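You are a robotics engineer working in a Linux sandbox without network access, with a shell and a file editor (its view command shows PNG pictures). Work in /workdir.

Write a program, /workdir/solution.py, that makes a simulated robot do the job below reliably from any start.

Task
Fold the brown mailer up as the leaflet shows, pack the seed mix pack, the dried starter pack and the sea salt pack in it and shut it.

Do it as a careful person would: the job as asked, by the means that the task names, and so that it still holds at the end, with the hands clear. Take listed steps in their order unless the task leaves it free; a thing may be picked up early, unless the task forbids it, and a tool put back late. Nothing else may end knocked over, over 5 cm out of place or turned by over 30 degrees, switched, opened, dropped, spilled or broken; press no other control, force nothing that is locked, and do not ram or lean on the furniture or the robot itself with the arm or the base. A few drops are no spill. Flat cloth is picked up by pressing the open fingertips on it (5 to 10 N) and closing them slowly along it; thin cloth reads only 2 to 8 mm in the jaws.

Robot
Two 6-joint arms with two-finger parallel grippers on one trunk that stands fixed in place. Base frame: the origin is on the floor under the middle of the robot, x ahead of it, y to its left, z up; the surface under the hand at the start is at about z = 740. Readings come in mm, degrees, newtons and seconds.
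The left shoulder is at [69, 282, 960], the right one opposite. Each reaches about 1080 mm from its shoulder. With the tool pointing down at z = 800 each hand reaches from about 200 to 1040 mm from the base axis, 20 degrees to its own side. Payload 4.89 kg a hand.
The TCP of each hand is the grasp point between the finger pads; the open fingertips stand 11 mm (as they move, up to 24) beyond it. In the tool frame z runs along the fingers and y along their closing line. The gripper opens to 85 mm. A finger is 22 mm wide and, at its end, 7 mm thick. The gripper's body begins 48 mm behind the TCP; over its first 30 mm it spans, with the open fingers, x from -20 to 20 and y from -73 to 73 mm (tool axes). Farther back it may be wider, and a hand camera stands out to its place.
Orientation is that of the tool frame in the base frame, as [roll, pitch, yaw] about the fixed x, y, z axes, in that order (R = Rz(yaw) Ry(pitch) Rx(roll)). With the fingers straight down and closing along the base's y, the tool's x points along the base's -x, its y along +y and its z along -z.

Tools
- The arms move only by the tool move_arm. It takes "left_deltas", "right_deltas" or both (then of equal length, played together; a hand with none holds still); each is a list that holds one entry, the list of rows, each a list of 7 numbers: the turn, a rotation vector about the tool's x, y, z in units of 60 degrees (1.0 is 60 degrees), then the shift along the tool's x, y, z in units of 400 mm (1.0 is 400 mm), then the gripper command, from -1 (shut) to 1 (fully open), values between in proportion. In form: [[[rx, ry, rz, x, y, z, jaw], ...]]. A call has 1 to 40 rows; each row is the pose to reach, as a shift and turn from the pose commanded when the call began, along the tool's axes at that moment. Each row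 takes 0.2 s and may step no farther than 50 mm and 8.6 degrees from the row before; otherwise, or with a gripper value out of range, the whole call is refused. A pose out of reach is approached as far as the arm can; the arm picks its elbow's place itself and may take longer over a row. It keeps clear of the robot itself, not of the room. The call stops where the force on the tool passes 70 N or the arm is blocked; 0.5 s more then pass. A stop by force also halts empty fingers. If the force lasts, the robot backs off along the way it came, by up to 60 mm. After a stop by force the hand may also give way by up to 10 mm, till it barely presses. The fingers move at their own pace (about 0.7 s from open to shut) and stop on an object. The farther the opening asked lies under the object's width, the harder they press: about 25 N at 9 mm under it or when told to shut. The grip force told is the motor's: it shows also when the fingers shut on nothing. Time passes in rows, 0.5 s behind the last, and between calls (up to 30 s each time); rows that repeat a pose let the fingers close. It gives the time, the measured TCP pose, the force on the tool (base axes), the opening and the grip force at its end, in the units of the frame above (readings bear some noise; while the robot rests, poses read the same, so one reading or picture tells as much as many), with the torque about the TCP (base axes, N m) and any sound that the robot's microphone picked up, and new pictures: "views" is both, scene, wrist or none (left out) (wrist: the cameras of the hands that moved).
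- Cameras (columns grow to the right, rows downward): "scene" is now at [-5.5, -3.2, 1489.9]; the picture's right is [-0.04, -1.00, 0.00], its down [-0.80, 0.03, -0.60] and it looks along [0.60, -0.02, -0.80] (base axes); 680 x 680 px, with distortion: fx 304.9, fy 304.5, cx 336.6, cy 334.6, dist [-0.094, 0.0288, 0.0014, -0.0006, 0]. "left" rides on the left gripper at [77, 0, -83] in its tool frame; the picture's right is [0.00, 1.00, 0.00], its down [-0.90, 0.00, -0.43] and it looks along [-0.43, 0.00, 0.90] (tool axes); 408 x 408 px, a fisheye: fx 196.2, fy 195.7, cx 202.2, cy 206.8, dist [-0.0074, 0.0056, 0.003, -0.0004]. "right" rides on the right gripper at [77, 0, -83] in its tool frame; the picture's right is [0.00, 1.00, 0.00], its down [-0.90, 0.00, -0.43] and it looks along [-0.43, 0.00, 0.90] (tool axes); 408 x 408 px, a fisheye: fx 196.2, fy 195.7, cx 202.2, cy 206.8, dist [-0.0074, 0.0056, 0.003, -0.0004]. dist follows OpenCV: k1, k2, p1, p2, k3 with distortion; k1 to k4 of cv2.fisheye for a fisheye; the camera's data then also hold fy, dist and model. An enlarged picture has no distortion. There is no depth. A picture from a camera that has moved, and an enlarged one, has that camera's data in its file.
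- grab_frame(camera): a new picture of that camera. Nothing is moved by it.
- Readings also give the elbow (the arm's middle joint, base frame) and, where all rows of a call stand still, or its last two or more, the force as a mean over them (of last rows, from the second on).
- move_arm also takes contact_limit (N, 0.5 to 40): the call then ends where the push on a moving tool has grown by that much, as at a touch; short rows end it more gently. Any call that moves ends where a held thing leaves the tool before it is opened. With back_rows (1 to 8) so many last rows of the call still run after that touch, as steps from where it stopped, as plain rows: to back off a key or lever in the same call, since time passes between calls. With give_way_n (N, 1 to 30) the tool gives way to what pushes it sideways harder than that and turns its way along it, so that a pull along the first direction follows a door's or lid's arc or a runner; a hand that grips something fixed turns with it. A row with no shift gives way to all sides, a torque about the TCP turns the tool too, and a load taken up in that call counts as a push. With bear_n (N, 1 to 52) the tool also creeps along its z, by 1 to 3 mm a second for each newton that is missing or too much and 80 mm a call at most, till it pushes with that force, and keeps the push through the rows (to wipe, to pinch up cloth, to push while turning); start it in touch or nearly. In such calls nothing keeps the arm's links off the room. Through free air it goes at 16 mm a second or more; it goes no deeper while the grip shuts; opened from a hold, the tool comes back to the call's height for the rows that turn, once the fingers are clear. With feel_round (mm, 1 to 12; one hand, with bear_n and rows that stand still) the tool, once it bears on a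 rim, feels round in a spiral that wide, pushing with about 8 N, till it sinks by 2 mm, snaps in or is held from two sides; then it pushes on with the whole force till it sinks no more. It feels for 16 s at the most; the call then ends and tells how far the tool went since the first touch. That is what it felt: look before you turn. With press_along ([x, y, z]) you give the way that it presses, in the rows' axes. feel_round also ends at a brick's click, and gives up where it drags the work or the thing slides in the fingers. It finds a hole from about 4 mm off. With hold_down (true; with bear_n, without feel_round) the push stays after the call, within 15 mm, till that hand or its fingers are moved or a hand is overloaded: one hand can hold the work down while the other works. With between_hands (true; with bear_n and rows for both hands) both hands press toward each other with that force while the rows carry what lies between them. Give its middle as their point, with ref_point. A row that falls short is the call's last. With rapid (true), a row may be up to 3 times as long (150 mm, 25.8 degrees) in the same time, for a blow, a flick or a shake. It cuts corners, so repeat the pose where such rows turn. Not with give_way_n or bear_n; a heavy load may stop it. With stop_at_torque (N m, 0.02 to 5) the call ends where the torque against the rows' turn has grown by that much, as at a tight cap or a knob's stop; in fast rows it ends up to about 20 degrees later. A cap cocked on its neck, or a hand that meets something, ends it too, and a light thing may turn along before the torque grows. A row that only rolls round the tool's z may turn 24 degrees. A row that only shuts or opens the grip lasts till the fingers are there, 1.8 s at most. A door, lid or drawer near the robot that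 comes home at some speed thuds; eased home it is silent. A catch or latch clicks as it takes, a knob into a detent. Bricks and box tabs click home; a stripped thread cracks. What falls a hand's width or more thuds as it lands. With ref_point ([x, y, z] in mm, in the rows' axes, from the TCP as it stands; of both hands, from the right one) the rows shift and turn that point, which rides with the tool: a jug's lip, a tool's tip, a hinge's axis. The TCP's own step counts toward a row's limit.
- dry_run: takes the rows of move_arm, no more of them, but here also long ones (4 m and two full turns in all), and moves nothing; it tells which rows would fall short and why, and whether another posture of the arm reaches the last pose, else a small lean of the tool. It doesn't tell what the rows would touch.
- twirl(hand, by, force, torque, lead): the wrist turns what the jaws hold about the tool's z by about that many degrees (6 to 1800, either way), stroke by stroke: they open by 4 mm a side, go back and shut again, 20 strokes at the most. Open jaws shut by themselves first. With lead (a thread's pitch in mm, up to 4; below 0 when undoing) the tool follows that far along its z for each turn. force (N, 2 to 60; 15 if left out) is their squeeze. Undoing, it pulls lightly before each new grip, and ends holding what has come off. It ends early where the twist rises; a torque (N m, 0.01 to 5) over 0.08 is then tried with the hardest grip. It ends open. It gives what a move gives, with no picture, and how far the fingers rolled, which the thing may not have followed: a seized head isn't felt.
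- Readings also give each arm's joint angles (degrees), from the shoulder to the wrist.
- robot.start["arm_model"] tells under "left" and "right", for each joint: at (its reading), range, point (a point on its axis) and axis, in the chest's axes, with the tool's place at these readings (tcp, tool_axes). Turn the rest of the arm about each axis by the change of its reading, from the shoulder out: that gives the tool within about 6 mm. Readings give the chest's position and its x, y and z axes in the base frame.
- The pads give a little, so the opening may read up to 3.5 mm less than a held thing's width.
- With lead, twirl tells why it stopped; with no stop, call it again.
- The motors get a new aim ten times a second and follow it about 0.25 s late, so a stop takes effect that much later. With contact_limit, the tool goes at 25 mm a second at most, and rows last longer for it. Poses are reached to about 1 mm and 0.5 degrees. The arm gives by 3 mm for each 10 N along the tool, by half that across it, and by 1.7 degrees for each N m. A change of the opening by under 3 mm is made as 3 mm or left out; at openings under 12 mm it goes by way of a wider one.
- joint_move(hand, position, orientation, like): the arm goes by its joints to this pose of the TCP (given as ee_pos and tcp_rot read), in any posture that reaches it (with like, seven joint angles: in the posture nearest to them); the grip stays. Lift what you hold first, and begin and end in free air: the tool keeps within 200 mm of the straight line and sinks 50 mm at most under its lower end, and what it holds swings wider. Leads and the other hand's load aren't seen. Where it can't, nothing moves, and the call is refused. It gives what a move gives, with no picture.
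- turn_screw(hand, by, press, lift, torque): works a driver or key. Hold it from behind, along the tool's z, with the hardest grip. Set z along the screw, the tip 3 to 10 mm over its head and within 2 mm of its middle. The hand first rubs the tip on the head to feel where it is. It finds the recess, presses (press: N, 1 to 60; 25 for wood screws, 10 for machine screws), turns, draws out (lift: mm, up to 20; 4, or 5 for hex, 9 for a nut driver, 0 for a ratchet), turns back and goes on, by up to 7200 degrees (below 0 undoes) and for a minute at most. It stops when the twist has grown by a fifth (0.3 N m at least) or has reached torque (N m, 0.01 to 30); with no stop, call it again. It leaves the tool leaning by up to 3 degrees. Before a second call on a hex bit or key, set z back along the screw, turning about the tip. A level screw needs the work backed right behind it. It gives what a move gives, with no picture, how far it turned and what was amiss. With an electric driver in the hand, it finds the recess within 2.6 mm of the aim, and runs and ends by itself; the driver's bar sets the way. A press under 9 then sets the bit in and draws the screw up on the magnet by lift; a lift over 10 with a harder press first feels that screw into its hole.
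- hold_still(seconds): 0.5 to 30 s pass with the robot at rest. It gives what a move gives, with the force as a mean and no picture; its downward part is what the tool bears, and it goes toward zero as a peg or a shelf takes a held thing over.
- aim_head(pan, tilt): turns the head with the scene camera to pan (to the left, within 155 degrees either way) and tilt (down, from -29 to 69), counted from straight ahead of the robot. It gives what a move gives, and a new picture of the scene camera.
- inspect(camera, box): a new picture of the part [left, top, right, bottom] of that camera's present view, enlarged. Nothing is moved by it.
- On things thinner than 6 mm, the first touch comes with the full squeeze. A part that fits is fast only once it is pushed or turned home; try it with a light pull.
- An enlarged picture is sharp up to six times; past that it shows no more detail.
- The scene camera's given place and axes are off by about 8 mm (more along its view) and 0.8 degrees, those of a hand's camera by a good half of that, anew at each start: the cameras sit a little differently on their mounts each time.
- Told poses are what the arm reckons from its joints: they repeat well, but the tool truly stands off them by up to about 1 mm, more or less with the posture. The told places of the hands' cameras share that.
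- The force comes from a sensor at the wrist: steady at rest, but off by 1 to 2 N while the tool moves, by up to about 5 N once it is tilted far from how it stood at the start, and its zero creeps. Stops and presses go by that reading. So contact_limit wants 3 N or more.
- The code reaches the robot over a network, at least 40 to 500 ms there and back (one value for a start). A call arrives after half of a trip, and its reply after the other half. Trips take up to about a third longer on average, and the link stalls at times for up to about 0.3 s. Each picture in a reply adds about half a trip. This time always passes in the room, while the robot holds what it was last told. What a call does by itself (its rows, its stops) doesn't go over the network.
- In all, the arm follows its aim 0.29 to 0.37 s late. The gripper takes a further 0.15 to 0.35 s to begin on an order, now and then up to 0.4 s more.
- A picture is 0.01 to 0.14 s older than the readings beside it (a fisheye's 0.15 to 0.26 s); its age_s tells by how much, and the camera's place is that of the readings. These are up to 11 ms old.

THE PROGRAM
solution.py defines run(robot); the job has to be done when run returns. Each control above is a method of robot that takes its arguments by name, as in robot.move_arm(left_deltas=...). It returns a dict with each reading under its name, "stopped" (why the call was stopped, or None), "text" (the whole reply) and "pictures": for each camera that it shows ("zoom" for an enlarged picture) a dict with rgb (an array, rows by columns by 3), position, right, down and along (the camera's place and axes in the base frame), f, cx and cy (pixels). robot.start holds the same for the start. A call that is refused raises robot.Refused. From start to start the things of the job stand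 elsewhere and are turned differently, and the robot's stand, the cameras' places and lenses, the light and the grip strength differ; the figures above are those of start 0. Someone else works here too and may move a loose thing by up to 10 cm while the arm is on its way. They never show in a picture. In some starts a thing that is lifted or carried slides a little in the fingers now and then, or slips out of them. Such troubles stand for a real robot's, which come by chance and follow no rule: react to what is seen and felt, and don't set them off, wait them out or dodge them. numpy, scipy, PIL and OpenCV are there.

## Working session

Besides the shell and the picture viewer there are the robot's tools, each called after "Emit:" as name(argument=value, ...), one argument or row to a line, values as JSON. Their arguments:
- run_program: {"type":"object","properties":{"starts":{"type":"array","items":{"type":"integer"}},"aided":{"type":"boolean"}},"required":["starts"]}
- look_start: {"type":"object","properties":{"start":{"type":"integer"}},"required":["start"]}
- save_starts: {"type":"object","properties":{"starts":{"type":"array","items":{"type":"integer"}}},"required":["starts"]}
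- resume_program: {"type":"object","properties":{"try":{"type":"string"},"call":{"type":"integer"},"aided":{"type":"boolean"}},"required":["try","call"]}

Start 0 reads:
clock: 0.0
left_ee_pos: [605.6, 321.5, 1021.3]
left_tcp_rot: [-180.0, 0.0, -180.0]
left_force: [0.0, 0.0, 0.0]
left_ft_torque: [0.0, 0.0, 0.0]
left_width: 85.2
left_finger_force: 0.1
left_joint angles: [-3.8, 8.6, 0.0, 98.7, 107.3, 90.0, -3.8]
left_elbow: [123.9, 416.8, 1380.0]
right_ee_pos: [538.1, -156.1, 1010.6]
right_tcp_rot: [179.9, -0.1, -180.0]
right_force: [0.0, 0.0, 0.0]
right_ft_torque: [0.0, 0.0, 0.0]
right_width: 85.2
right_finger_force: 0.1
right_joint angles: [14.7, 8.0, 0.0, 101.1, 109.1, 89.9, 14.7]
right_elbow: [115.0, -398.1, 1380.9]
chest position: [0.1, -0.1, 960.2]
chest axes: [[1.0, 0.0, 0.0], [0.0, 1.0, 0.0], [0.0, 0.0, 1.0]]
head pan, tilt: [-2.3, 52.9]
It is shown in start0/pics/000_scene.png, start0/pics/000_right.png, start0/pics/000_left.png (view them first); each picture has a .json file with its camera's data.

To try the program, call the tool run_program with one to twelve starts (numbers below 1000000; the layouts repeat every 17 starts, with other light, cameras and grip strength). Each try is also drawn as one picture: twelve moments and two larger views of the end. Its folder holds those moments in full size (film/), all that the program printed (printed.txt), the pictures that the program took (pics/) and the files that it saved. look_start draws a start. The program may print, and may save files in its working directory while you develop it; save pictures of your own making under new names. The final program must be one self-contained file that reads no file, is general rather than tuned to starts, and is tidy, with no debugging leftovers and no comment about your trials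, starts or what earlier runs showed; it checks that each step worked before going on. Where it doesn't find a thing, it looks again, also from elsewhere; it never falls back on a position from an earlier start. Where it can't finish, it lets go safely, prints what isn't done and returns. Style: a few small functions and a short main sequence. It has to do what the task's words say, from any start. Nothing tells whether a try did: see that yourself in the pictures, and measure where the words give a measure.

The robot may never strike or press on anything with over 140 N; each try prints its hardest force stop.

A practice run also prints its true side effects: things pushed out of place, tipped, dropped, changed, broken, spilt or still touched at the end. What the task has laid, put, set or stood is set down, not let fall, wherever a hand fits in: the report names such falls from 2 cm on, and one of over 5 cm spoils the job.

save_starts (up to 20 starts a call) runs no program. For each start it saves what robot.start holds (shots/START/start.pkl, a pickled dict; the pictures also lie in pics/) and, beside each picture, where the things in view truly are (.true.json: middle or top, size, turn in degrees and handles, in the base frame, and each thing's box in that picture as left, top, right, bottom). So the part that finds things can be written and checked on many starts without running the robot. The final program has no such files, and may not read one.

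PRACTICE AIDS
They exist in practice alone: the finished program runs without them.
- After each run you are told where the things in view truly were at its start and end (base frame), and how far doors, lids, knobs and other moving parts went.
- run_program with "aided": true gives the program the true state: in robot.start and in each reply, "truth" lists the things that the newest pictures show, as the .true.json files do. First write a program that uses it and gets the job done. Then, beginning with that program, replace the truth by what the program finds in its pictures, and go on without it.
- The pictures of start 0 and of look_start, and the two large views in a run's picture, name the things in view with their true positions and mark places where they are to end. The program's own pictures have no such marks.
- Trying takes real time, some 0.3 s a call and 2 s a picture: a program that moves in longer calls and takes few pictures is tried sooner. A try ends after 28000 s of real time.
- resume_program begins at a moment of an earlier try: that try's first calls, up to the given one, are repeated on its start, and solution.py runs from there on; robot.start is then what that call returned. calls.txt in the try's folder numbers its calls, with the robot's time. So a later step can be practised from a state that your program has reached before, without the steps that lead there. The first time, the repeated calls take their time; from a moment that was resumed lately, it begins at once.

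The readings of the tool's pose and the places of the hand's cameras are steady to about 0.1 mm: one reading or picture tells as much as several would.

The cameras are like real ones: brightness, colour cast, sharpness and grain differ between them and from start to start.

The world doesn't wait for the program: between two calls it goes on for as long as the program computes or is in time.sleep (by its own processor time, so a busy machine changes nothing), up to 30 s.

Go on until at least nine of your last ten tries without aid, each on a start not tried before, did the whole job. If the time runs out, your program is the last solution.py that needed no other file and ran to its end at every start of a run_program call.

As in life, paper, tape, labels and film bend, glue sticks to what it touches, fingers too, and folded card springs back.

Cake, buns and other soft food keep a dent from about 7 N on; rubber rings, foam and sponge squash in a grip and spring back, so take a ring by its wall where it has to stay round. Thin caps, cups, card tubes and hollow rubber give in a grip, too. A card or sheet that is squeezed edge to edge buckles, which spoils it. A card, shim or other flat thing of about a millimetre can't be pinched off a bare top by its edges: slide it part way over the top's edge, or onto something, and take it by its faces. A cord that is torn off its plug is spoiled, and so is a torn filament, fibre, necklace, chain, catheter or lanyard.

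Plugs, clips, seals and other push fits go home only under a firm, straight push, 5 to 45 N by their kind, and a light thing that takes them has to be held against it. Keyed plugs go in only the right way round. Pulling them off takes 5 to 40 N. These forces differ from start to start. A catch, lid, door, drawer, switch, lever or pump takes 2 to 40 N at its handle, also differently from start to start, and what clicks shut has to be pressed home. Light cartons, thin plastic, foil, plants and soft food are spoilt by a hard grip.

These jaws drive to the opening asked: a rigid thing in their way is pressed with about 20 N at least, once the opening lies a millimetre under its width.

```bash
cd /workdir; ls -laR . | head -50; cat start0/pics/*.json; nproc; free -g
```

```text
.:
total 16
drwxr-xr-x  4 agent agent 4096 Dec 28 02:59 .
drwxr-xr-x 22 root  root  4096 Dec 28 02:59 ..
drwxr-xr-x  2 agent agent 4096 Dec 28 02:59 pics
drwxr-xr-x  3 agent agent 4096 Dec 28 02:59 start0

./pics:
total 8
drwxr-xr-x 2 agent agent 4096 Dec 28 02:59 .
drwxr-xr-x 4 agent agent 4096 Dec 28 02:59 ..

./start0:
total 12
drwxr-xr-x 3 agent agent 4096 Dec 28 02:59 .
drwxr-xr-x 4 agent agent 4096 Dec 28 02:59 ..
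drwxr-xr-x 2 agent agent 4096 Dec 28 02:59 pics

./start0/pics:
total 1052
drwxr-xr-x 2 agent agent   4096 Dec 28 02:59 .
drwxr-xr-x 3 agent agent   4096 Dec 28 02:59 ..
-rw-r--r-- 1 agent agent    270 Jan  1  1970 000_left.json
-rw-r--r-- 1 agent agent 223982 Jan  1  1970 000_left.png
-rw-r--r-- 1 agent agent    270 Jan  1  1970 000_right.json
-rw-r--r-- 1 agent agent 260727 Jan  1  1970 000_right.png
-rw-r--r-- 1 agent agent    271 Jan  1  1970 000_scene.json
-rw-r--r-- 1 agent agent 567413 Jan  1  1970 000_scene.png
{"position": [527.6, 321.3, 1104.5], "right": [-0.0018, 1.0, -0.0004], "down": [0.9022, 0.0018, 0.4314], "along": [0.4314, 0.0005, -0.9022], "f": 196.2, "cx": 202.2, "cy": 206.8, "fy": 195.7, "dist": [-0.0074, 0.0056, 0.003, -0.0004], "model": "fisheye", "age_s": 0.235}{"position": [460.8, -155.8, 1094.0], "right": [-0.0012, 1.0, 0.0016], "down": [0.9025, 0.0004, 0.4307], "along": [0.4307, 0.0019, -0.9025], "f": 196.2, "cx": 202.2, "cy": 206.8, "fy": 195.7, "dist": [-0.0074, 0.0056, 0.003, -0.0004], "model": "fisheye", "age_s": 0.243}{"position": [-5.5, -3.2, 1489.9], "right": [-0.0394, -0.9992, 0.0], "down": [-0.7968, 0.0314, -0.6034], "along": [0.603, -0.0237, -0.7974], "f": 304.9, "cx": 336.6, "cy": 334.6, "fy": 304.5, "dist": [-0.094, 0.0288, 0.0014, -0.0006, 0], "model": "radial", "age_s": 0.03}2
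               total        used        free      shared  buff/cache   available
Mem:               3           0           3           0           0           3
Swap:              0           0           0
```

View /workdir/start0/pics/000_scene.png

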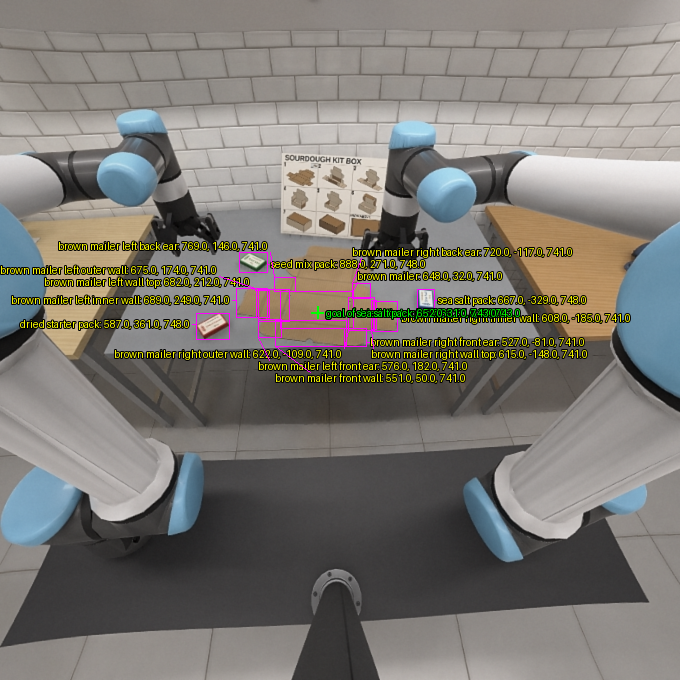

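View /workdir/start0/pics/000_right.png

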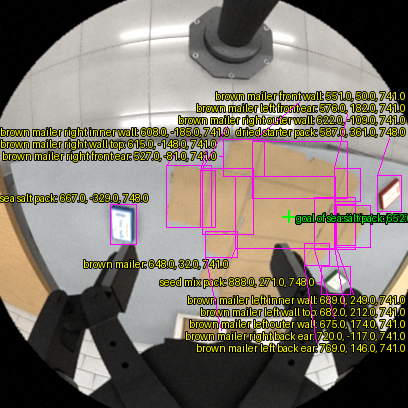

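View /workdir/start0/pics/000_left.png

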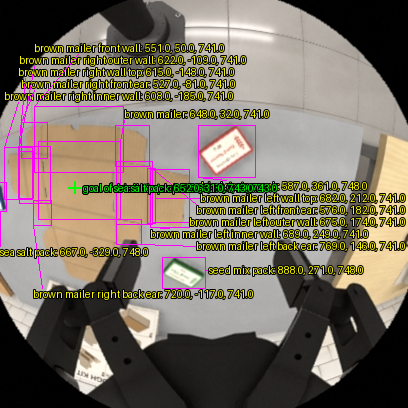

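Emit:
save_starts(
  starts=[0,1,2,3,4,5,6,7,8,9,10,11,12,13,14,15,16],
)

```text
shots/0: start.pkl, pics/000_scene.true.json, pics/000_right.true.json, pics/000_left.true.json
shots/1: start.pkl, pics/000_scene.true.json, pics/000_right.true.json, pics/000_left.true.json
shots/2: start.pkl, pics/000_scene.true.json, pics/000_right.true.json, pics/000_left.true.json
shots/3: start.pkl, pics/000_scene.true.json, pics/000_right.true.json, pics/000_left.true.json
shots/4: start.pkl, pics/000_scene.true.json, pics/000_right.true.json, pics/000_left.true.json
shots/5: start.pkl, pics/000_scene.true.json, pics/000_right.true.json, pics/000_left.true.json
shots/6: start.pkl, pics/000_scene.true.json, pics/000_right.true.json, pics/000_left.true.json
shots/7: start.pkl, pics/000_scene.true.json, pics/000_right.true.json, pics/000_left.true.json
shots/8: start.pkl, pics/000_scene.true.json, pics/000_right.true.json, pics/000_left.true.json
shots/9: start.pkl, pics/000_scene.true.json, pics/000_right.true.json, pics/000_left.true.json
shots/10: start.pkl, pics/000_scene.true.json, pics/000_right.true.json, pics/000_left.true.json
shots/11: start.pkl, pics/000_scene.true.json, pics/000_right.true.json, pics/000_left.true.json
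shots/12: start.pkl, pics/000_scene.true.json, pics/000_right.true.json, pics/000_left.true.json
shots/13: start.pkl, pics/000_scene.true.json, pics/000_right.true.json, pics/000_left.true.json
shots/14: start.pkl, pics/000_scene.true.json, pics/000_right.true.json, pics/000_left.true.json
shots/15: start.pkl, pics/000_scene.true.json, pics/000_right.true.json, pics/000_left.true.json
shots/16: start.pkl, pics/000_scene.true.json, pics/000_right.true.json, pics/000_left.true.json
```

```bash
cd /workdir; cat > solution.py <<'EOF'
import numpy as np
from PIL import Image
def run(robot):
    print(robot.start.keys())
    print(robot.start.get('text'))
    r = robot.inspect(camera='scene', box=[275,140,395,260])
    print(r['text'])
    r = robot.inspect(camera='scene', box=[230,220,410,400])
    print(r['text'])
    print(robot.start['arm_model'])
    print(robot.start.get('truth'))
EOF
```

```text
(no output)
```

Emit:
run_program(
  starts=[0],
  aided=true,
)

```text
start 0: the program ran to its end; ended at 0 s after 2 calls; force stops 0; side effects: none; picture: runs/002_start0/film.png
truly, at the start (base frame, mm): brown mailer middle [648.0, 32.0, 741.0], turned -101.0 degrees; seed mix pack middle [888.0, 271.0, 748.0], turned -126.0 degrees; brown mailer inside top [652.0, 31.0, 743.0], turned -101.0 degrees; dried starter pack middle [587.0, 361.0, 748.0], turned -53.0 degrees; sea salt pack middle [667.0, -329.0, 748.0], turned -10.0 degrees; brown mailer right inner wall middle [608.0, -185.0, 741.0], turned to 0.0 degrees (shut 90.0, open 0.0); brown mailer right front ear middle [527.0, -81.0, 741.0], turned to -0.0 degrees (shut 90.0, open 0.0); brown mailer right wall top middle [615.0, -148.0, 741.0], turned to 0.0 degrees (shut 90.0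, open 0.0); brown mailer right outer wall middle [622.0, -109.0, 741.0], turned to 0.0 degrees (shut 90.0, open 0.0); brown mailer left inner wall middle [689.0, 249.0, 741.0], turned to 0.0 degrees (shut 90.0, open 0.0); brown mailer left wall top middle [682.0, 212.0, 741.0], turned to 0.0 degrees (shut 90.0, open 0.0); brown mailer left front ear middle [576.0, 182.0, 741.0], turned to -0.0 degrees (shut 90.0, open 0.0); brown mailer left outer wall middle [675.0, 174.0, 741.0], turned to 0.0 degrees (shut 90.0, open 0.0); brown mailer right back ear middle [720.0, -117.0, 741.0], turned to 0.0 degrees (shut 90.0, open 0.0); brown mailer front wall middle [551.0, 50.0, 741.0], turned to 0.0 degrees (shut 90.0, open 0.0); brown mailer left back ear middle [769.0, 146.0, 741.0], turned to 0.0 degrees (shut 90.0, open 0.0)
truly, at the end (base frame, mm): brown mailer middle [648.0, 32.0, 741.0], turned -101.0 degrees; seed mix pack middle [888.0, 271.0, 748.0], turned -126.0 degrees; brown mailer inside top [652.0, 31.0, 743.0], turned -101.0 degrees; dried starter pack middle [587.0, 361.0, 748.0], turned -53.0 degrees; sea salt pack middle [667.0, -329.0, 748.0], turned -10.0 degrees; brown mailer right inner wall middle [608.0, -185.0, 741.0], turned to 0.0 degrees (shut 90.0, open 0.0); brown mailer right front ear middle [527.0, -81.0, 741.0], turned to -0.0 degrees (shut 90.0, open 0.0); brown mailer right wall top middle [615.0, -148.0, 741.0], turned to 0.0 degrees (shut 90.0, open 0.0); brown mailer right outer wall middle [622.0, -109.0, 741.0], turned to 0.0 degrees (shut 90.0, open 0.0); brown mailer left inner wall middle [689.0, 249.0, 741.0], turned to 0.0 degrees (shut 90.0, open 0.0); brown mailer left wall top middle [682.0, 212.0, 741.0], turned to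 0.0 degrees (shut 90.0, open 0.0); brown mailer left front ear middle [576.0, 182.0, 741.0], turned to -0.0 degrees (shut 90.0, open 0.0); brown mailer left outer wall middle [675.0, 174.0, 741.0], turned to 0.0 degrees (shut 90.0, open 0.0); brown mailer right back ear middle [720.0, -117.0, 741.0], turned to 0.0 degrees (shut 90.0, open 0.0); brown mailer front wall middle [551.0, 50.0, 741.0], turned to 0.0 degrees (shut 90.0, open 0.0); brown mailer left back ear middle [769.0, 146.0, 741.0], turned to 0.0 degrees (shut 90.0, open 0.0)
truly, parts that move: brown mailer right inner wall turns from 90 (shut) to 0 (open) degrees: 0 at the start, 0 to 0 on the way, 0 at the end; brown mailer right front ear turns from 90 (shut) to 0 (open) degrees: -0 at the start, -0 to -0 on the way, -0 at the end; brown mailer right wall top turns from 90 (shut) to 0 (open) degrees: 0 at the start, 0 to 0 on the way, 0 at the end; brown mailer right outer wall turns from 90 (shut) to 0 (open) degrees: 0 at the start, 0 to 0 on the way, 0 at the end; brown mailer left inner wall turns from 90 (shut) to 0 (open) degrees: 0 at the start, 0 to 0 on the way, 0 at the end; brown mailer left wall top turns from 90 (shut) to 0 (open) degrees: 0 at the start, 0 to 0 on the way, 0 at the end; brown mailer left front ear turns from 90 (shut) to 0 (open) degrees: -0 at the start, -0 to -0 on the way, -0 at the end; brown mailer left outer wall turns from 90 (shut) to 0 (open) degrees: 0 at the start, 0 to 0 on the way, 0 at the end
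tilt': 0, 'foot_top_z': [740.0, 756.0]}, {'name': 'sea salt pack', 'centre': [667.0, -329.0, 748.0], 'size': [80.0, 50.0, 16.0], 'yaw': -10.0, 'tilt': 0, 'foot_top_z': [740.0, 756.0]}, {'name': 'brown mailer right inner wall', 'centre': [608.0, -185.0, 741.0], 'handles': [[603.0, -212.0, 741.0]], 'moves': 'turns', 'axis': [-0.98, 0.18, 0.0], 'pivot': [614.0, -151.0, 741.0], 'now': 0.0, 'shut_open': [90.0, 0.0]}, {'name': 'brown mailer right front ear', 'centre': [527.0, -81.0, 741.0], 'handles': [[527.0, -105.0, 741.0]], 'moves': 'turns', 'axis': [-0.98, 0.18, 0.0], 'pivot': [531.0, -53.0, 741.0], 'now': -0.0, 'shut_open': [90.0, 0.0]}, {'name': 'brown mailer right wall top', 'centre': [615.0, -148.0, 741.0], 'moves': 'turns', 'axis': [-0.98, 0.18, 0.0], 'pivot': [615.0, -144.0, 741.0], 'now': 0.0, 'shut_open': [90.0, 0.0]}, {'name': 'brown mailer right outer wall', 'centre': [622.0, -109.0, 741.0], 'moves': 'turns', 'axis': [-0.98, 0.18, 0.0], 'pivot': [628.0, -74.0, 741.0], 'now': 0.0, 'shut_open': [90.0, 0.0]}, {'name': 'brown mailer left inner wall', 'centre': [689.0, 249.0, 741.0], 'handles': [[694.0, 276.0, 741.0]], 'moves': 'turns', 'axis': [0.98, -0.18, 0.0], 'pivot': [683.0, 215.0, 741.0], 'now': 0.0, 'shut_open': [90.0, 0.0]}, {'name': 'brown mailer left wall top', 'centre': [682.0, 212.0, 741.0], 'moves': 'turns', 'axis': [0.98, -0.18, 0.0], 'pivot': [681.0, 208.0, 741.0], 'now': 0.0, 'shut_open': [90.0, 0.0]}, {'name': 'brown mailer left front ear', 'centre': [576.0, 182.0, 741.0], 'handles': [[585.0, 204.0, 741.0]], 'moves': 'turns', 'axis': [0.98, -0.18, 0.0], 'pivot': [569.0, 154.0, 741.0], 'now': -0.0, 'shut_open': [90.0, 0.0]}, {'name': 'brown mailer left outer wall', 'centre': [675.0, 174.0, 741.0], 'moves': 'turns', 'axis': [0.98, -0.18, 0.0], 'pivot':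 [668.0, 139.0, 741.0], 'now': 0.0, 'shut_open': [90.0, 0.0]}, {'name': 'brown mailer right back ear', 'centre': [720.0, -117.0, 741.0], 'handles': [[712.0, -139.0, 741.0]], 'moves': 'turns', 'axis': [-0.98, 0.18, 0.0], 'pivot': [728.0, -89.0, 741.0], 'now': 0.0, 'shut_open': [90.0, 0.0]}, {'name': 'brown mailer front wall', 'centre': [551.0, 50.0, 741.0], 'moves': 'turns', 'axis': [0.18, 0.98, 0.0], 'pivot': [585.0, 44.0, 741.0], 'now': 0.0, 'shut_open': [90.0, 0.0]}, {'name': 'brown mailer left back ear', 'centre': [769.0, 146.0, 741.0], 'handles': [[770.0, 169.0, 741.0]], 'moves': 'turns', 'axis': [0.98, -0.18, 0.0], 'pivot': [766.0, 117.0, 741.0], 'now': 0.0, 'shut_open': [90.0, 0.0]}]
```

```bash
cd /workdir; ls -R runs | head -40; head -c 3500 runs/002_start0/printed.txt; python3 -c "
import json
for t in json.load(open('shots/0/pics/000_scene.true.json')): print(t)
"
```

```text
runs:
002_start0

runs/002_start0:
calls.txt
film
film.png
pics
printed.txt
solution.py

runs/002_start0/film:
00_0s.png
01_0s.png
02_0s.png
03_0s.png
04_0s.png
05_0s.png
06_0s.png
07_0s.png
08_0s.png
09_0s.png
10_0s.png
11_0s.png

runs/002_start0/pics:
000_left.json
000_left.png
000_right.json
000_right.png
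000_scene.json
000_scene.png
001_zoom.json
001_zoom.png
002_zoom.json
002_zoom.png
dict_keys(['stopped', 'text', 'clock', 'left_ee_pos', 'left_tcp_rot', 'left_force', 'left_ft_torque', 'left_width', 'left_finger_force', 'left_joint angles', 'left_elbow', 'right_ee_pos', 'right_tcp_rot', 'right_force', 'right_ft_torque', 'right_width', 'right_finger_force', 'right_joint angles', 'right_elbow', 'chest position', 'chest axes', 'head pan, tilt', 'truth', 'pictures', 'arm_model'])
clock: 0.0
left_ee_pos: [605.6, 321.5, 1021.3]
left_tcp_rot: [-180.0, 0.0, -180.0]
left_force: [0.0, 0.0, 0.0]
left_ft_torque: [0.0, 0.0, 0.0]
left_width: 85.2
left_finger_force: 0.1
left_joint angles: [-3.8, 8.6, 0.0, 98.7, 107.3, 90.0, -3.8]
left_elbow: [123.9, 416.8, 1380.0]
right_ee_pos: [538.1, -156.1, 1010.6]
right_tcp_rot: [179.9, -0.1, -180.0]
right_force: [0.0, 0.0, 0.0]
right_ft_torque: [0.0, 0.0, 0.0]
right_width: 85.2
right_finger_force: 0.1
right_joint angles: [14.7, 8.0, 0.0, 101.1, 109.1, 89.9, 14.7]
right_elbow: [115.0, -398.1, 1380.9]
chest position: [0.1, -0.1, 960.2]
chest axes: [[1.0, 0.0, 0.0], [0.0, 1.0, 0.0], [0.0, 0.0, 1.0]]
head pan, tilt: [-2.3, 52.9]
5.30 times; it has an f, cx and cy of its own
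3.69 times; it has an f, cx and cy of its own
{'left': {'at': [-3.77, 8.62, 0.0, 98.69, 107.31, 89.97, -3.77], 'range': [[-170.0, 170.0], [-95.0, 112.0], [0.0, 0.0], [2.0, 164.0], [-66.0, 273.0], [-170.0, 170.0], [-175.0, 175.0]], 'point': [[60.0, 420.0, 0.0], [69.1, 282.3, 0.0], [69.1, 282.3, 0.0], [124.0, 417.2, 420.2], [497.5, 441.8, 303.5], [505.8, 315.1, 303.5], [605.6, 321.6, 203.5]], 'axis': [[0.0, 0.0, -1.0], [-0.0658, 0.9978, 0.0], [0.0, 0.0, 0.0], [-0.0658, 0.9978, 0.0], [0.0658, -0.9978, 0.0], [0.9978, 0.0658, -0.0001], [0.0001, 0.0006, 1.0]], 'slides': [False, False, False, False, False, False, False], 'tcp': [605.6, 321.5, 61.5], 'tool_axes': [[-1.0, 0.0, 0.0001], [0.0, 1.0, -0.0006], [-0.0001, -0.0006, -1.0]]}, 'right': {'at': [14.65, 7.99, 0.0, 101.11, 109.07, 89.93, 14.69], 'range': [[-170.0, 170.0], [-95.0, 112.0], [0.0, 0.0], [2.0, 164.0], [-66.0, 273.0], [-170.0, 170.0], [-175.0, 175.0]], 'point': [[60.0, -420.0, 0.0], [25.1, -286.5, 0.0], [25.1, -286.5, 0.0], [115.4, -398.3, 420.9], [473.7, -304.6, 292.6], [441.6, -181.7, 292.6], [538.3, -156.3, 192.5]], 'axis': [[0.0, 0.0, 1.0], [-0.253, 0.9675, 0.0], [0.0, 0.0, 0.0], [-0.253, 0.9675, 0.0], [0.253, -0.9675, 0.0], [-0.9675, -0.253, 0.0006], [-0.0009, 0.0011, -1.0]], 'slides': [False, False, False, False, False, False, False], 'tcp': [538.1, -156.1, 50.5], 'tool_axes': [[-1.0, 0.0006, 0.0009], [0.0006, 1.0, 0.0011], [-0.0009, 0.0011, -1.0]]}}
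[{'name': 'brown mailer', 'centre': [648.0, 32.0, 741.0], 'size': [216.0, 128.0, 3.0], 'yaw': -101.0, 'tilt': 0, 'foot_top_z': [740.0, 743.0]}, {'name': 'seed mix pack', 'centre': [888.0, 271.0, 748.0], 'size': [90.0, 55.0, 16.0], 'yaw': -126.0, 'tilt': 0, 'foot_top_z': [740.0, 756.0]}, {'name': 'brown mailer inside', 'top': [652.0, 31.0, 743.0], 'size': [172.0, 101.0], 'yaw': -101.0}, {'name': 'dried starter pack', 'centre': [587.0, 361.0, 748.0], 'size': [85.0, 55.0, 16.0], 'yaw': -53.0, 'tilt': 0, 'foot_top_z': [740.0, 756.0]}, {'name': 'sea salt pack', 'centre': [667.0, -329.0, 748.0], 'size': [80.0, 50.0, 16.0], 'yaw': -10.0, 'tilt': 0, 'foot_top_z': [740.0, 756.0]}, {'name': 'brown mailer right inner wall', 'centre': [608.0, -185.0, 741.0], 'handles': [[603.0, -212.0, 741.0]], 'moves': 'turns', 'axis': [-0.98, 0.18, 0.0], 'pivot': [614.0, -151.0, 741.0], 'now': 0.0, 'shut_open': [90.0, 0.0]}, {'name': 'brown mailer time_s
things
```

View /workdir/runs/002_start0/pics/001_zoom.png

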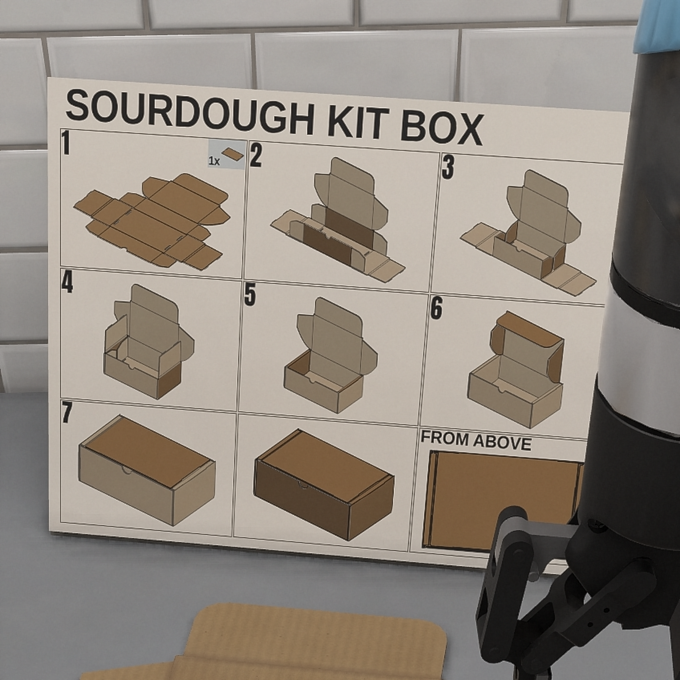

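View /workdir/runs/002_start0/pics/002_zoom.png

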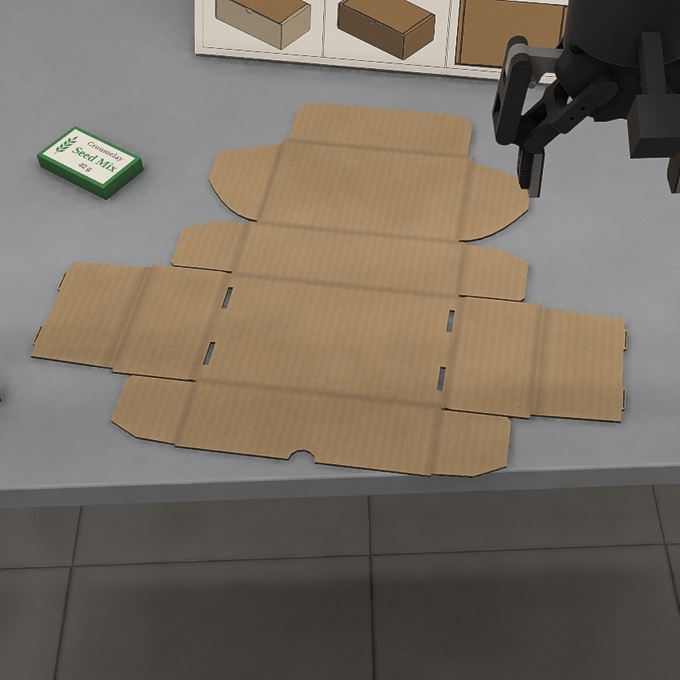

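View /workdir/runs/002_start0/film.png

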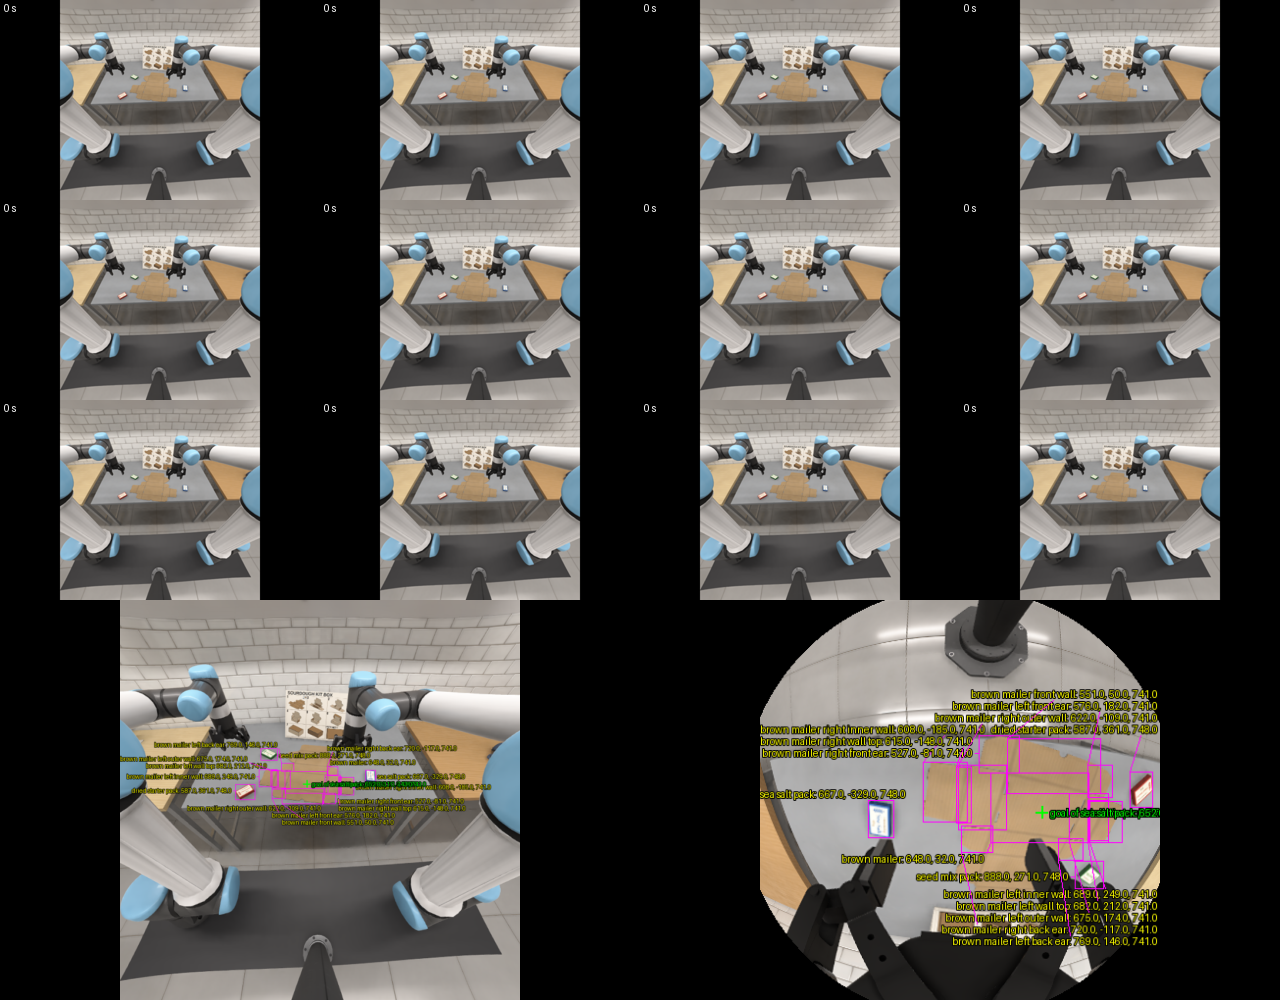

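```bash
cd /workdir; python3 -c "
import json
for s in range(17):
    seen={}
    for c in ['scene','left','right']:
        d=json.load(open(f'shots/{s}/pics/000_{c}.true.json'))
        for t in d['things']: seen[t['name']]=t
    print('---',s)
    for n,t in seen.items():
        if 'moves' not in t: print('  ',n,t.get('centre',t.get('top')),t.get('size'),t.get('yaw'))
    print('  ',[n[13:] for n,t in seen.items() if 'moves' in t])
"
python3 -c "
from PIL import Image
ims=[Image.open(f'/workdir/shots/{s}/pics/000_scene.png').crop((140,120,540,420)) for s in range(17)]
W=Image.new('RGB',(1600,1500))
for i,im in enumerate(ims): W.paste(im,((i%4)*400,(i//4)*300))
W.save('/workdir/pics/all.png')
"
```

```text
--- 0
   brown mailer [648.0, 32.0, 741.0] [216.0, 128.0, 3.0] -101.0
   seed mix pack [888.0, 271.0, 748.0] [90.0, 55.0, 16.0] -126.0
   brown mailer inside [652.0, 31.0, 743.0] [172.0, 101.0] -101.0
   dried starter pack [587.0, 361.0, 748.0] [85.0, 55.0, 16.0] -53.0
   sea salt pack [667.0, -329.0, 748.0] [80.0, 50.0, 16.0] -10.0
   ['right inner wall', 'right front ear', 'right wall top', 'right outer wall', 'left inner wall', 'left wall top', 'left front ear', 'left outer wall', 'right back ear', 'front wall', 'left back ear']
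--- 1
   brown mailer [559.0, 138.0, 741.0] [216.0, 128.0, 3.0] -96.0
   seed mix pack [793.0, 505.0, 748.0] [90.0, 55.0, 16.0] 172.0
   brown mailer inside [563.0, 138.0, 743.0] [172.0, 101.0] -96.0
   dried starter pack [757.0, 361.0, 748.0] [85.0, 55.0, 16.0] -119.0
   sea salt pack [638.0, -229.0, 748.0] [80.0, 50.0, 16.0] 150.0
   ['left inner wall', 'left wall top', 'left outer wall', 'right inner wall', 'right wall top', 'left front ear', 'right outer wall', 'right back ear', 'left back ear', 'right front ear', 'right lid wing']
--- 2
   brown mailer [689.0, 163.0, 741.0] [216.0, 128.0, 3.0] 126.0
   seed mix pack [760.0, 433.0, 748.0] [90.0, 55.0, 16.0] -134.0
   brown mailer inside [686.0, 161.0, 743.0] [172.0, 101.0] 126.0
   dried starter pack [639.0, 492.0, 748.0] [85.0, 55.0, 16.0] 89.0
   sea salt pack [631.0, -284.0, 748.0] [80.0, 50.0, 16.0] -17.0
   ['left lid wing', 'right inner wall', 'tuck flap', 'lid', 'left back ear', 'right wall top', 'back wall', 'right outer wall', 'right front ear', 'right lid wing', 'left outer wall']
--- 3
   brown mailer [728.0, 29.0, 741.0] [216.0, 128.0, 3.0] -148.0
   seed mix pack [689.0, 352.0, 748.0] [90.0, 55.0, 16.0] 12.0
   brown mailer inside [730.0, 26.0, 743.0] [172.0, 101.0] -148.0
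   dried starter pack [678.0, 498.0, 748.0] [85.0, 55.0, 16.0] 152.0
   sea salt pack [638.0, -339.0, 748.0] [80.0, 50.0, 16.0] -85.0
   ['right inner wall', 'right wall top', 'right back ear', 'right outer wall', 'right lid wing', 'right front ear', 'front wall', 'left front ear', 'back wall', 'lid', 'tuck flap']
--- 4
   brown mailer [553.0, -108.0, 741.0] [216.0, 128.0, 3.0] -90.0
   seed mix pack [583.0, 359.0, 748.0] [90.0, 55.0, 16.0] 71.0
   brown mailer inside [557.0, -108.0, 743.0] [172.0, 101.0] -90.0
   dried starter pack [474.0, 235.0, 748.0] [85.0, 55.0, 16.0] -62.0
   sea salt pack [471.0, -516.0, 748.0] [80.0, 50.0, 16.0] -81.0
   ['right outer wall', 'right wall top', 'right inner wall', 'right front ear', 'right back ear', 'front wall', 'back wall', 'right lid wing', 'left inner wall', 'left back ear', 'left wall top']
--- 5
   brown mailer [641.0, -34.0, 741.0] [216.0, 128.0, 3.0] -97.0
   seed mix pack [752.0, 348.0, 748.0] [90.0, 55.0, 16.0] -16.0
   brown mailer inside [645.0, -34.0, 743.0] [172.0, 101.0] -97.0
   dried starter pack [574.0, 412.0, 748.0] [85.0, 55.0, 16.0] -122.0
   sea salt pack [839.0, -345.0, 748.0] [80.0, 50.0, 16.0] -24.0
   ['right front ear', 'right outer wall', 'front wall', 'right wall top', 'right inner wall', 'right back ear', 'back wall', 'left front ear', 'left outer wall', 'right lid wing', 'left inner wall']
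--- 6
   brown mailer [645.0, 41.0, 741.0] [216.0, 128.0, 3.0] 157.0
   seed mix pack [666.0, 415.0, 748.0] [90.0, 55.0, 16.0] 140.0
   brown mailer inside [643.0, 37.0, 743.0] [172.0, 101.0] 157.0
   dried starter pack [595.0, 278.0, 748.0] [85.0, 55.0, 16.0] 92.0
   sea salt pack [540.0, -364.0, 748.0] [80.0, 50.0, 16.0] 77.0
   ['left lid wing', 'tuck flap', 'lid', 'left back ear', 'back wall', 'right lid wing', 'left outer wall', 'left wall top', 'right back ear', 'left inner wall', 'right front ear']
--- 7
   brown mailer [698.0, 97.0, 741.0] [216.0, 128.0, 3.0] -142.0
   seed mix pack [837.0, 366.0, 748.0] [90.0, 55.0, 16.0] 177.0
   brown mailer inside [700.0, 94.0, 743.0] [172.0, 101.0] -142.0
   dried starter pack [601.0, 438.0, 748.0] [85.0, 55.0, 16.0] -39.0
   sea salt pack [503.0, -225.0, 748.0] [80.0, 50.0, 16.0] 112.0
   ['right inner wall', 'right wall top', 'right outer wall', 'right back ear', 'right front ear', 'right lid wing', 'back wall', 'front wall', 'left front ear', 'lid', 'tuck flap']
--- 8
   brown mailer [590.0, 9.0, 741.0] [216.0, 128.0, 3.0] -124.0
   seed mix pack [686.0, 362.0, 748.0] [90.0, 55.0, 16.0] 148.0
   brown mailer inside [593.0, 7.0, 743.0] [172.0, 101.0] -124.0
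   dried starter pack [494.0, 306.0, 748.0] [85.0, 55.0, 16.0] -44.0
   sea salt pack [586.0, -290.0, 748.0] [80.0, 50.0, 16.0] 27.0
   ['right outer wall', 'right back ear', 'right wall top', 'right inner wall', 'right front ear', 'back wall', 'left inner wall', 'left front ear', 'right lid wing', 'left wall top', 'front wall']
--- 9
   brown mailer [609.0, 0.0, 741.0] [216.0, 128.0, 3.0] -113.0
   seed mix pack [714.0, 338.0, 748.0] [90.0, 55.0, 16.0] -177.0
   brown mailer inside [612.0, -1.0, 743.0] [172.0, 101.0] -113.0
   dried starter pack [519.0, 232.0, 748.0] [85.0, 55.0, 16.0] 26.0
   sea salt pack [565.0, -388.0, 748.0] [80.0, 50.0, 16.0] -137.0
   ['left inner wall', 'left wall top', 'right inner wall', 'left outer wall', 'left front ear', 'right wall top', 'right outer wall', 'right back ear', 'left back ear', 'right front ear', 'right lid wing']
--- 10
   brown mailer [500.0, 18.0, 741.0] [216.0, 128.0, 3.0] -79.0
   seed mix pack [742.0, 251.0, 748.0] [90.0, 55.0, 16.0] 168.0
   brown mailer inside [504.0, 19.0, 743.0] [172.0, 101.0] -79.0
   dried starter pack [539.0, 394.0, 748.0] [85.0, 55.0, 16.0] 41.0
   sea salt pack [695.0, -290.0, 748.0] [80.0, 50.0, 16.0] 89.0
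   ['right outer wall', 'right wall top', 'right back ear', 'right inner wall', 'right front ear', 'back wall', 'right lid wing', 'front wall', 'left inner wall', 'left back ear', 'left lid wing']
--- 11
   brown mailer [747.0, 101.0, 741.0] [216.0, 128.0, 3.0] -55.0
   seed mix pack [886.0, 513.0, 748.0] [90.0, 55.0, 16.0] 43.0
   brown mailer inside [751.0, 103.0, 743.0] [172.0, 101.0] -55.0
   dried starter pack [663.0, 396.0, 748.0] [85.0, 55.0, 16.0] -60.0
   sea salt pack [678.0, -273.0, 748.0] [80.0, 50.0, 16.0] -10.0
   ['front wall', 'right front ear', 'left inner wall', 'left wall top', 'left front ear', 'left outer wall', 'left back ear', 'right outer wall', 'right wall top']
--- 12
   brown mailer [484.0, -55.0, 741.0] [216.0, 128.0, 3.0] -88.0
   seed mix pack [812.0, 157.0, 748.0] [90.0, 55.0, 16.0] 155.0
   brown mailer inside [488.0, -55.0, 743.0] [172.0, 101.0] -88.0
   dried starter pack [470.0, 280.0, 748.0] [85.0, 55.0, 16.0] 48.0
   sea salt pack [562.0, -411.0, 748.0] [80.0, 50.0, 16.0] 30.0
   ['right back ear', 'right inner wall', 'right wall top', 'right lid wing', 'right outer wall', 'left inner wall', 'left back ear', 'left wall top', 'left outer wall', 'left lid wing', 'right front ear']
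--- 13
   brown mailer [584.0, 129.0, 741.0] [216.0, 128.0, 3.0] -57.0
   seed mix pack [751.0, 452.0, 748.0] [90.0, 55.0, 16.0] 104.0
   brown mailer inside [587.0, 131.0, 743.0] [172.0, 101.0] -57.0
   dried starter pack [488.0, 523.0, 748.0] [85.0, 55.0, 16.0] -74.0
   sea salt pack [506.0, -212.0, 748.0] [80.0, 50.0, 16.0] 151.0
   ['right front ear', 'left inner wall', 'right outer wall', 'right wall top', 'front wall', 'left wall top', 'right inner wall', 'left back ear', 'left outer wall', 'left lid wing', 'right back ear']
--- 14
   brown mailer [516.0, -87.0, 741.0] [216.0, 128.0, 3.0] -88.0
   seed mix pack [681.0, 133.0, 748.0] [90.0, 55.0, 16.0] 5.0
   brown mailer inside [520.0, -87.0, 743.0] [172.0, 101.0] -88.0
   dried starter pack [550.0, 318.0, 748.0] [85.0, 55.0, 16.0] 65.0
   sea salt pack [556.0, -480.0, 748.0] [80.0, 50.0, 16.0] -44.0
   ['right wall top', 'right outer wall', 'right back ear', 'right inner wall', 'right front ear', 'right lid wing', 'back wall', 'left inner wall', 'left back ear', 'left lid wing', 'left wall top']
--- 15
   brown mailer [775.0, 163.0, 741.0] [216.0, 128.0, 3.0] 138.0
   seed mix pack [936.0, 391.0, 748.0] [90.0, 55.0, 16.0] -22.0
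   brown mailer inside [772.0, 160.0, 743.0] [172.0, 101.0] 138.0
   dried starter pack [669.0, 458.0, 748.0] [85.0, 55.0, 16.0] -127.0
   sea salt pack [729.0, -255.0, 748.0] [80.0, 50.0, 16.0] -101.0
   ['tuck flap', 'lid', 'left lid wing', 'right lid wing', 'right inner wall', 'back wall', 'right wall top', 'right outer wall', 'right back ear', 'left back ear', 'right front ear']
--- 16
   brown mailer [594.0, 31.0, 741.0] [216.0, 128.0, 3.0] -71.0
   seed mix pack [739.0, 330.0, 748.0] [90.0, 55.0, 16.0] 149.0
   brown mailer inside [598.0, 33.0, 743.0] [172.0, 101.0] -71.0
   dried starter pack [469.0, 411.0, 748.0] [85.0, 55.0, 16.0] 17.0
   sea salt pack [512.0, -295.0, 748.0] [80.0, 50.0, 16.0] 105.0
   ['right front ear', 'left inner wall', 'right outer wall', 'left wall top', 'front wall', 'left back ear', 'right wall top', 'left outer wall', 'right inner wall', 'left lid wing', 'right back ear']
```

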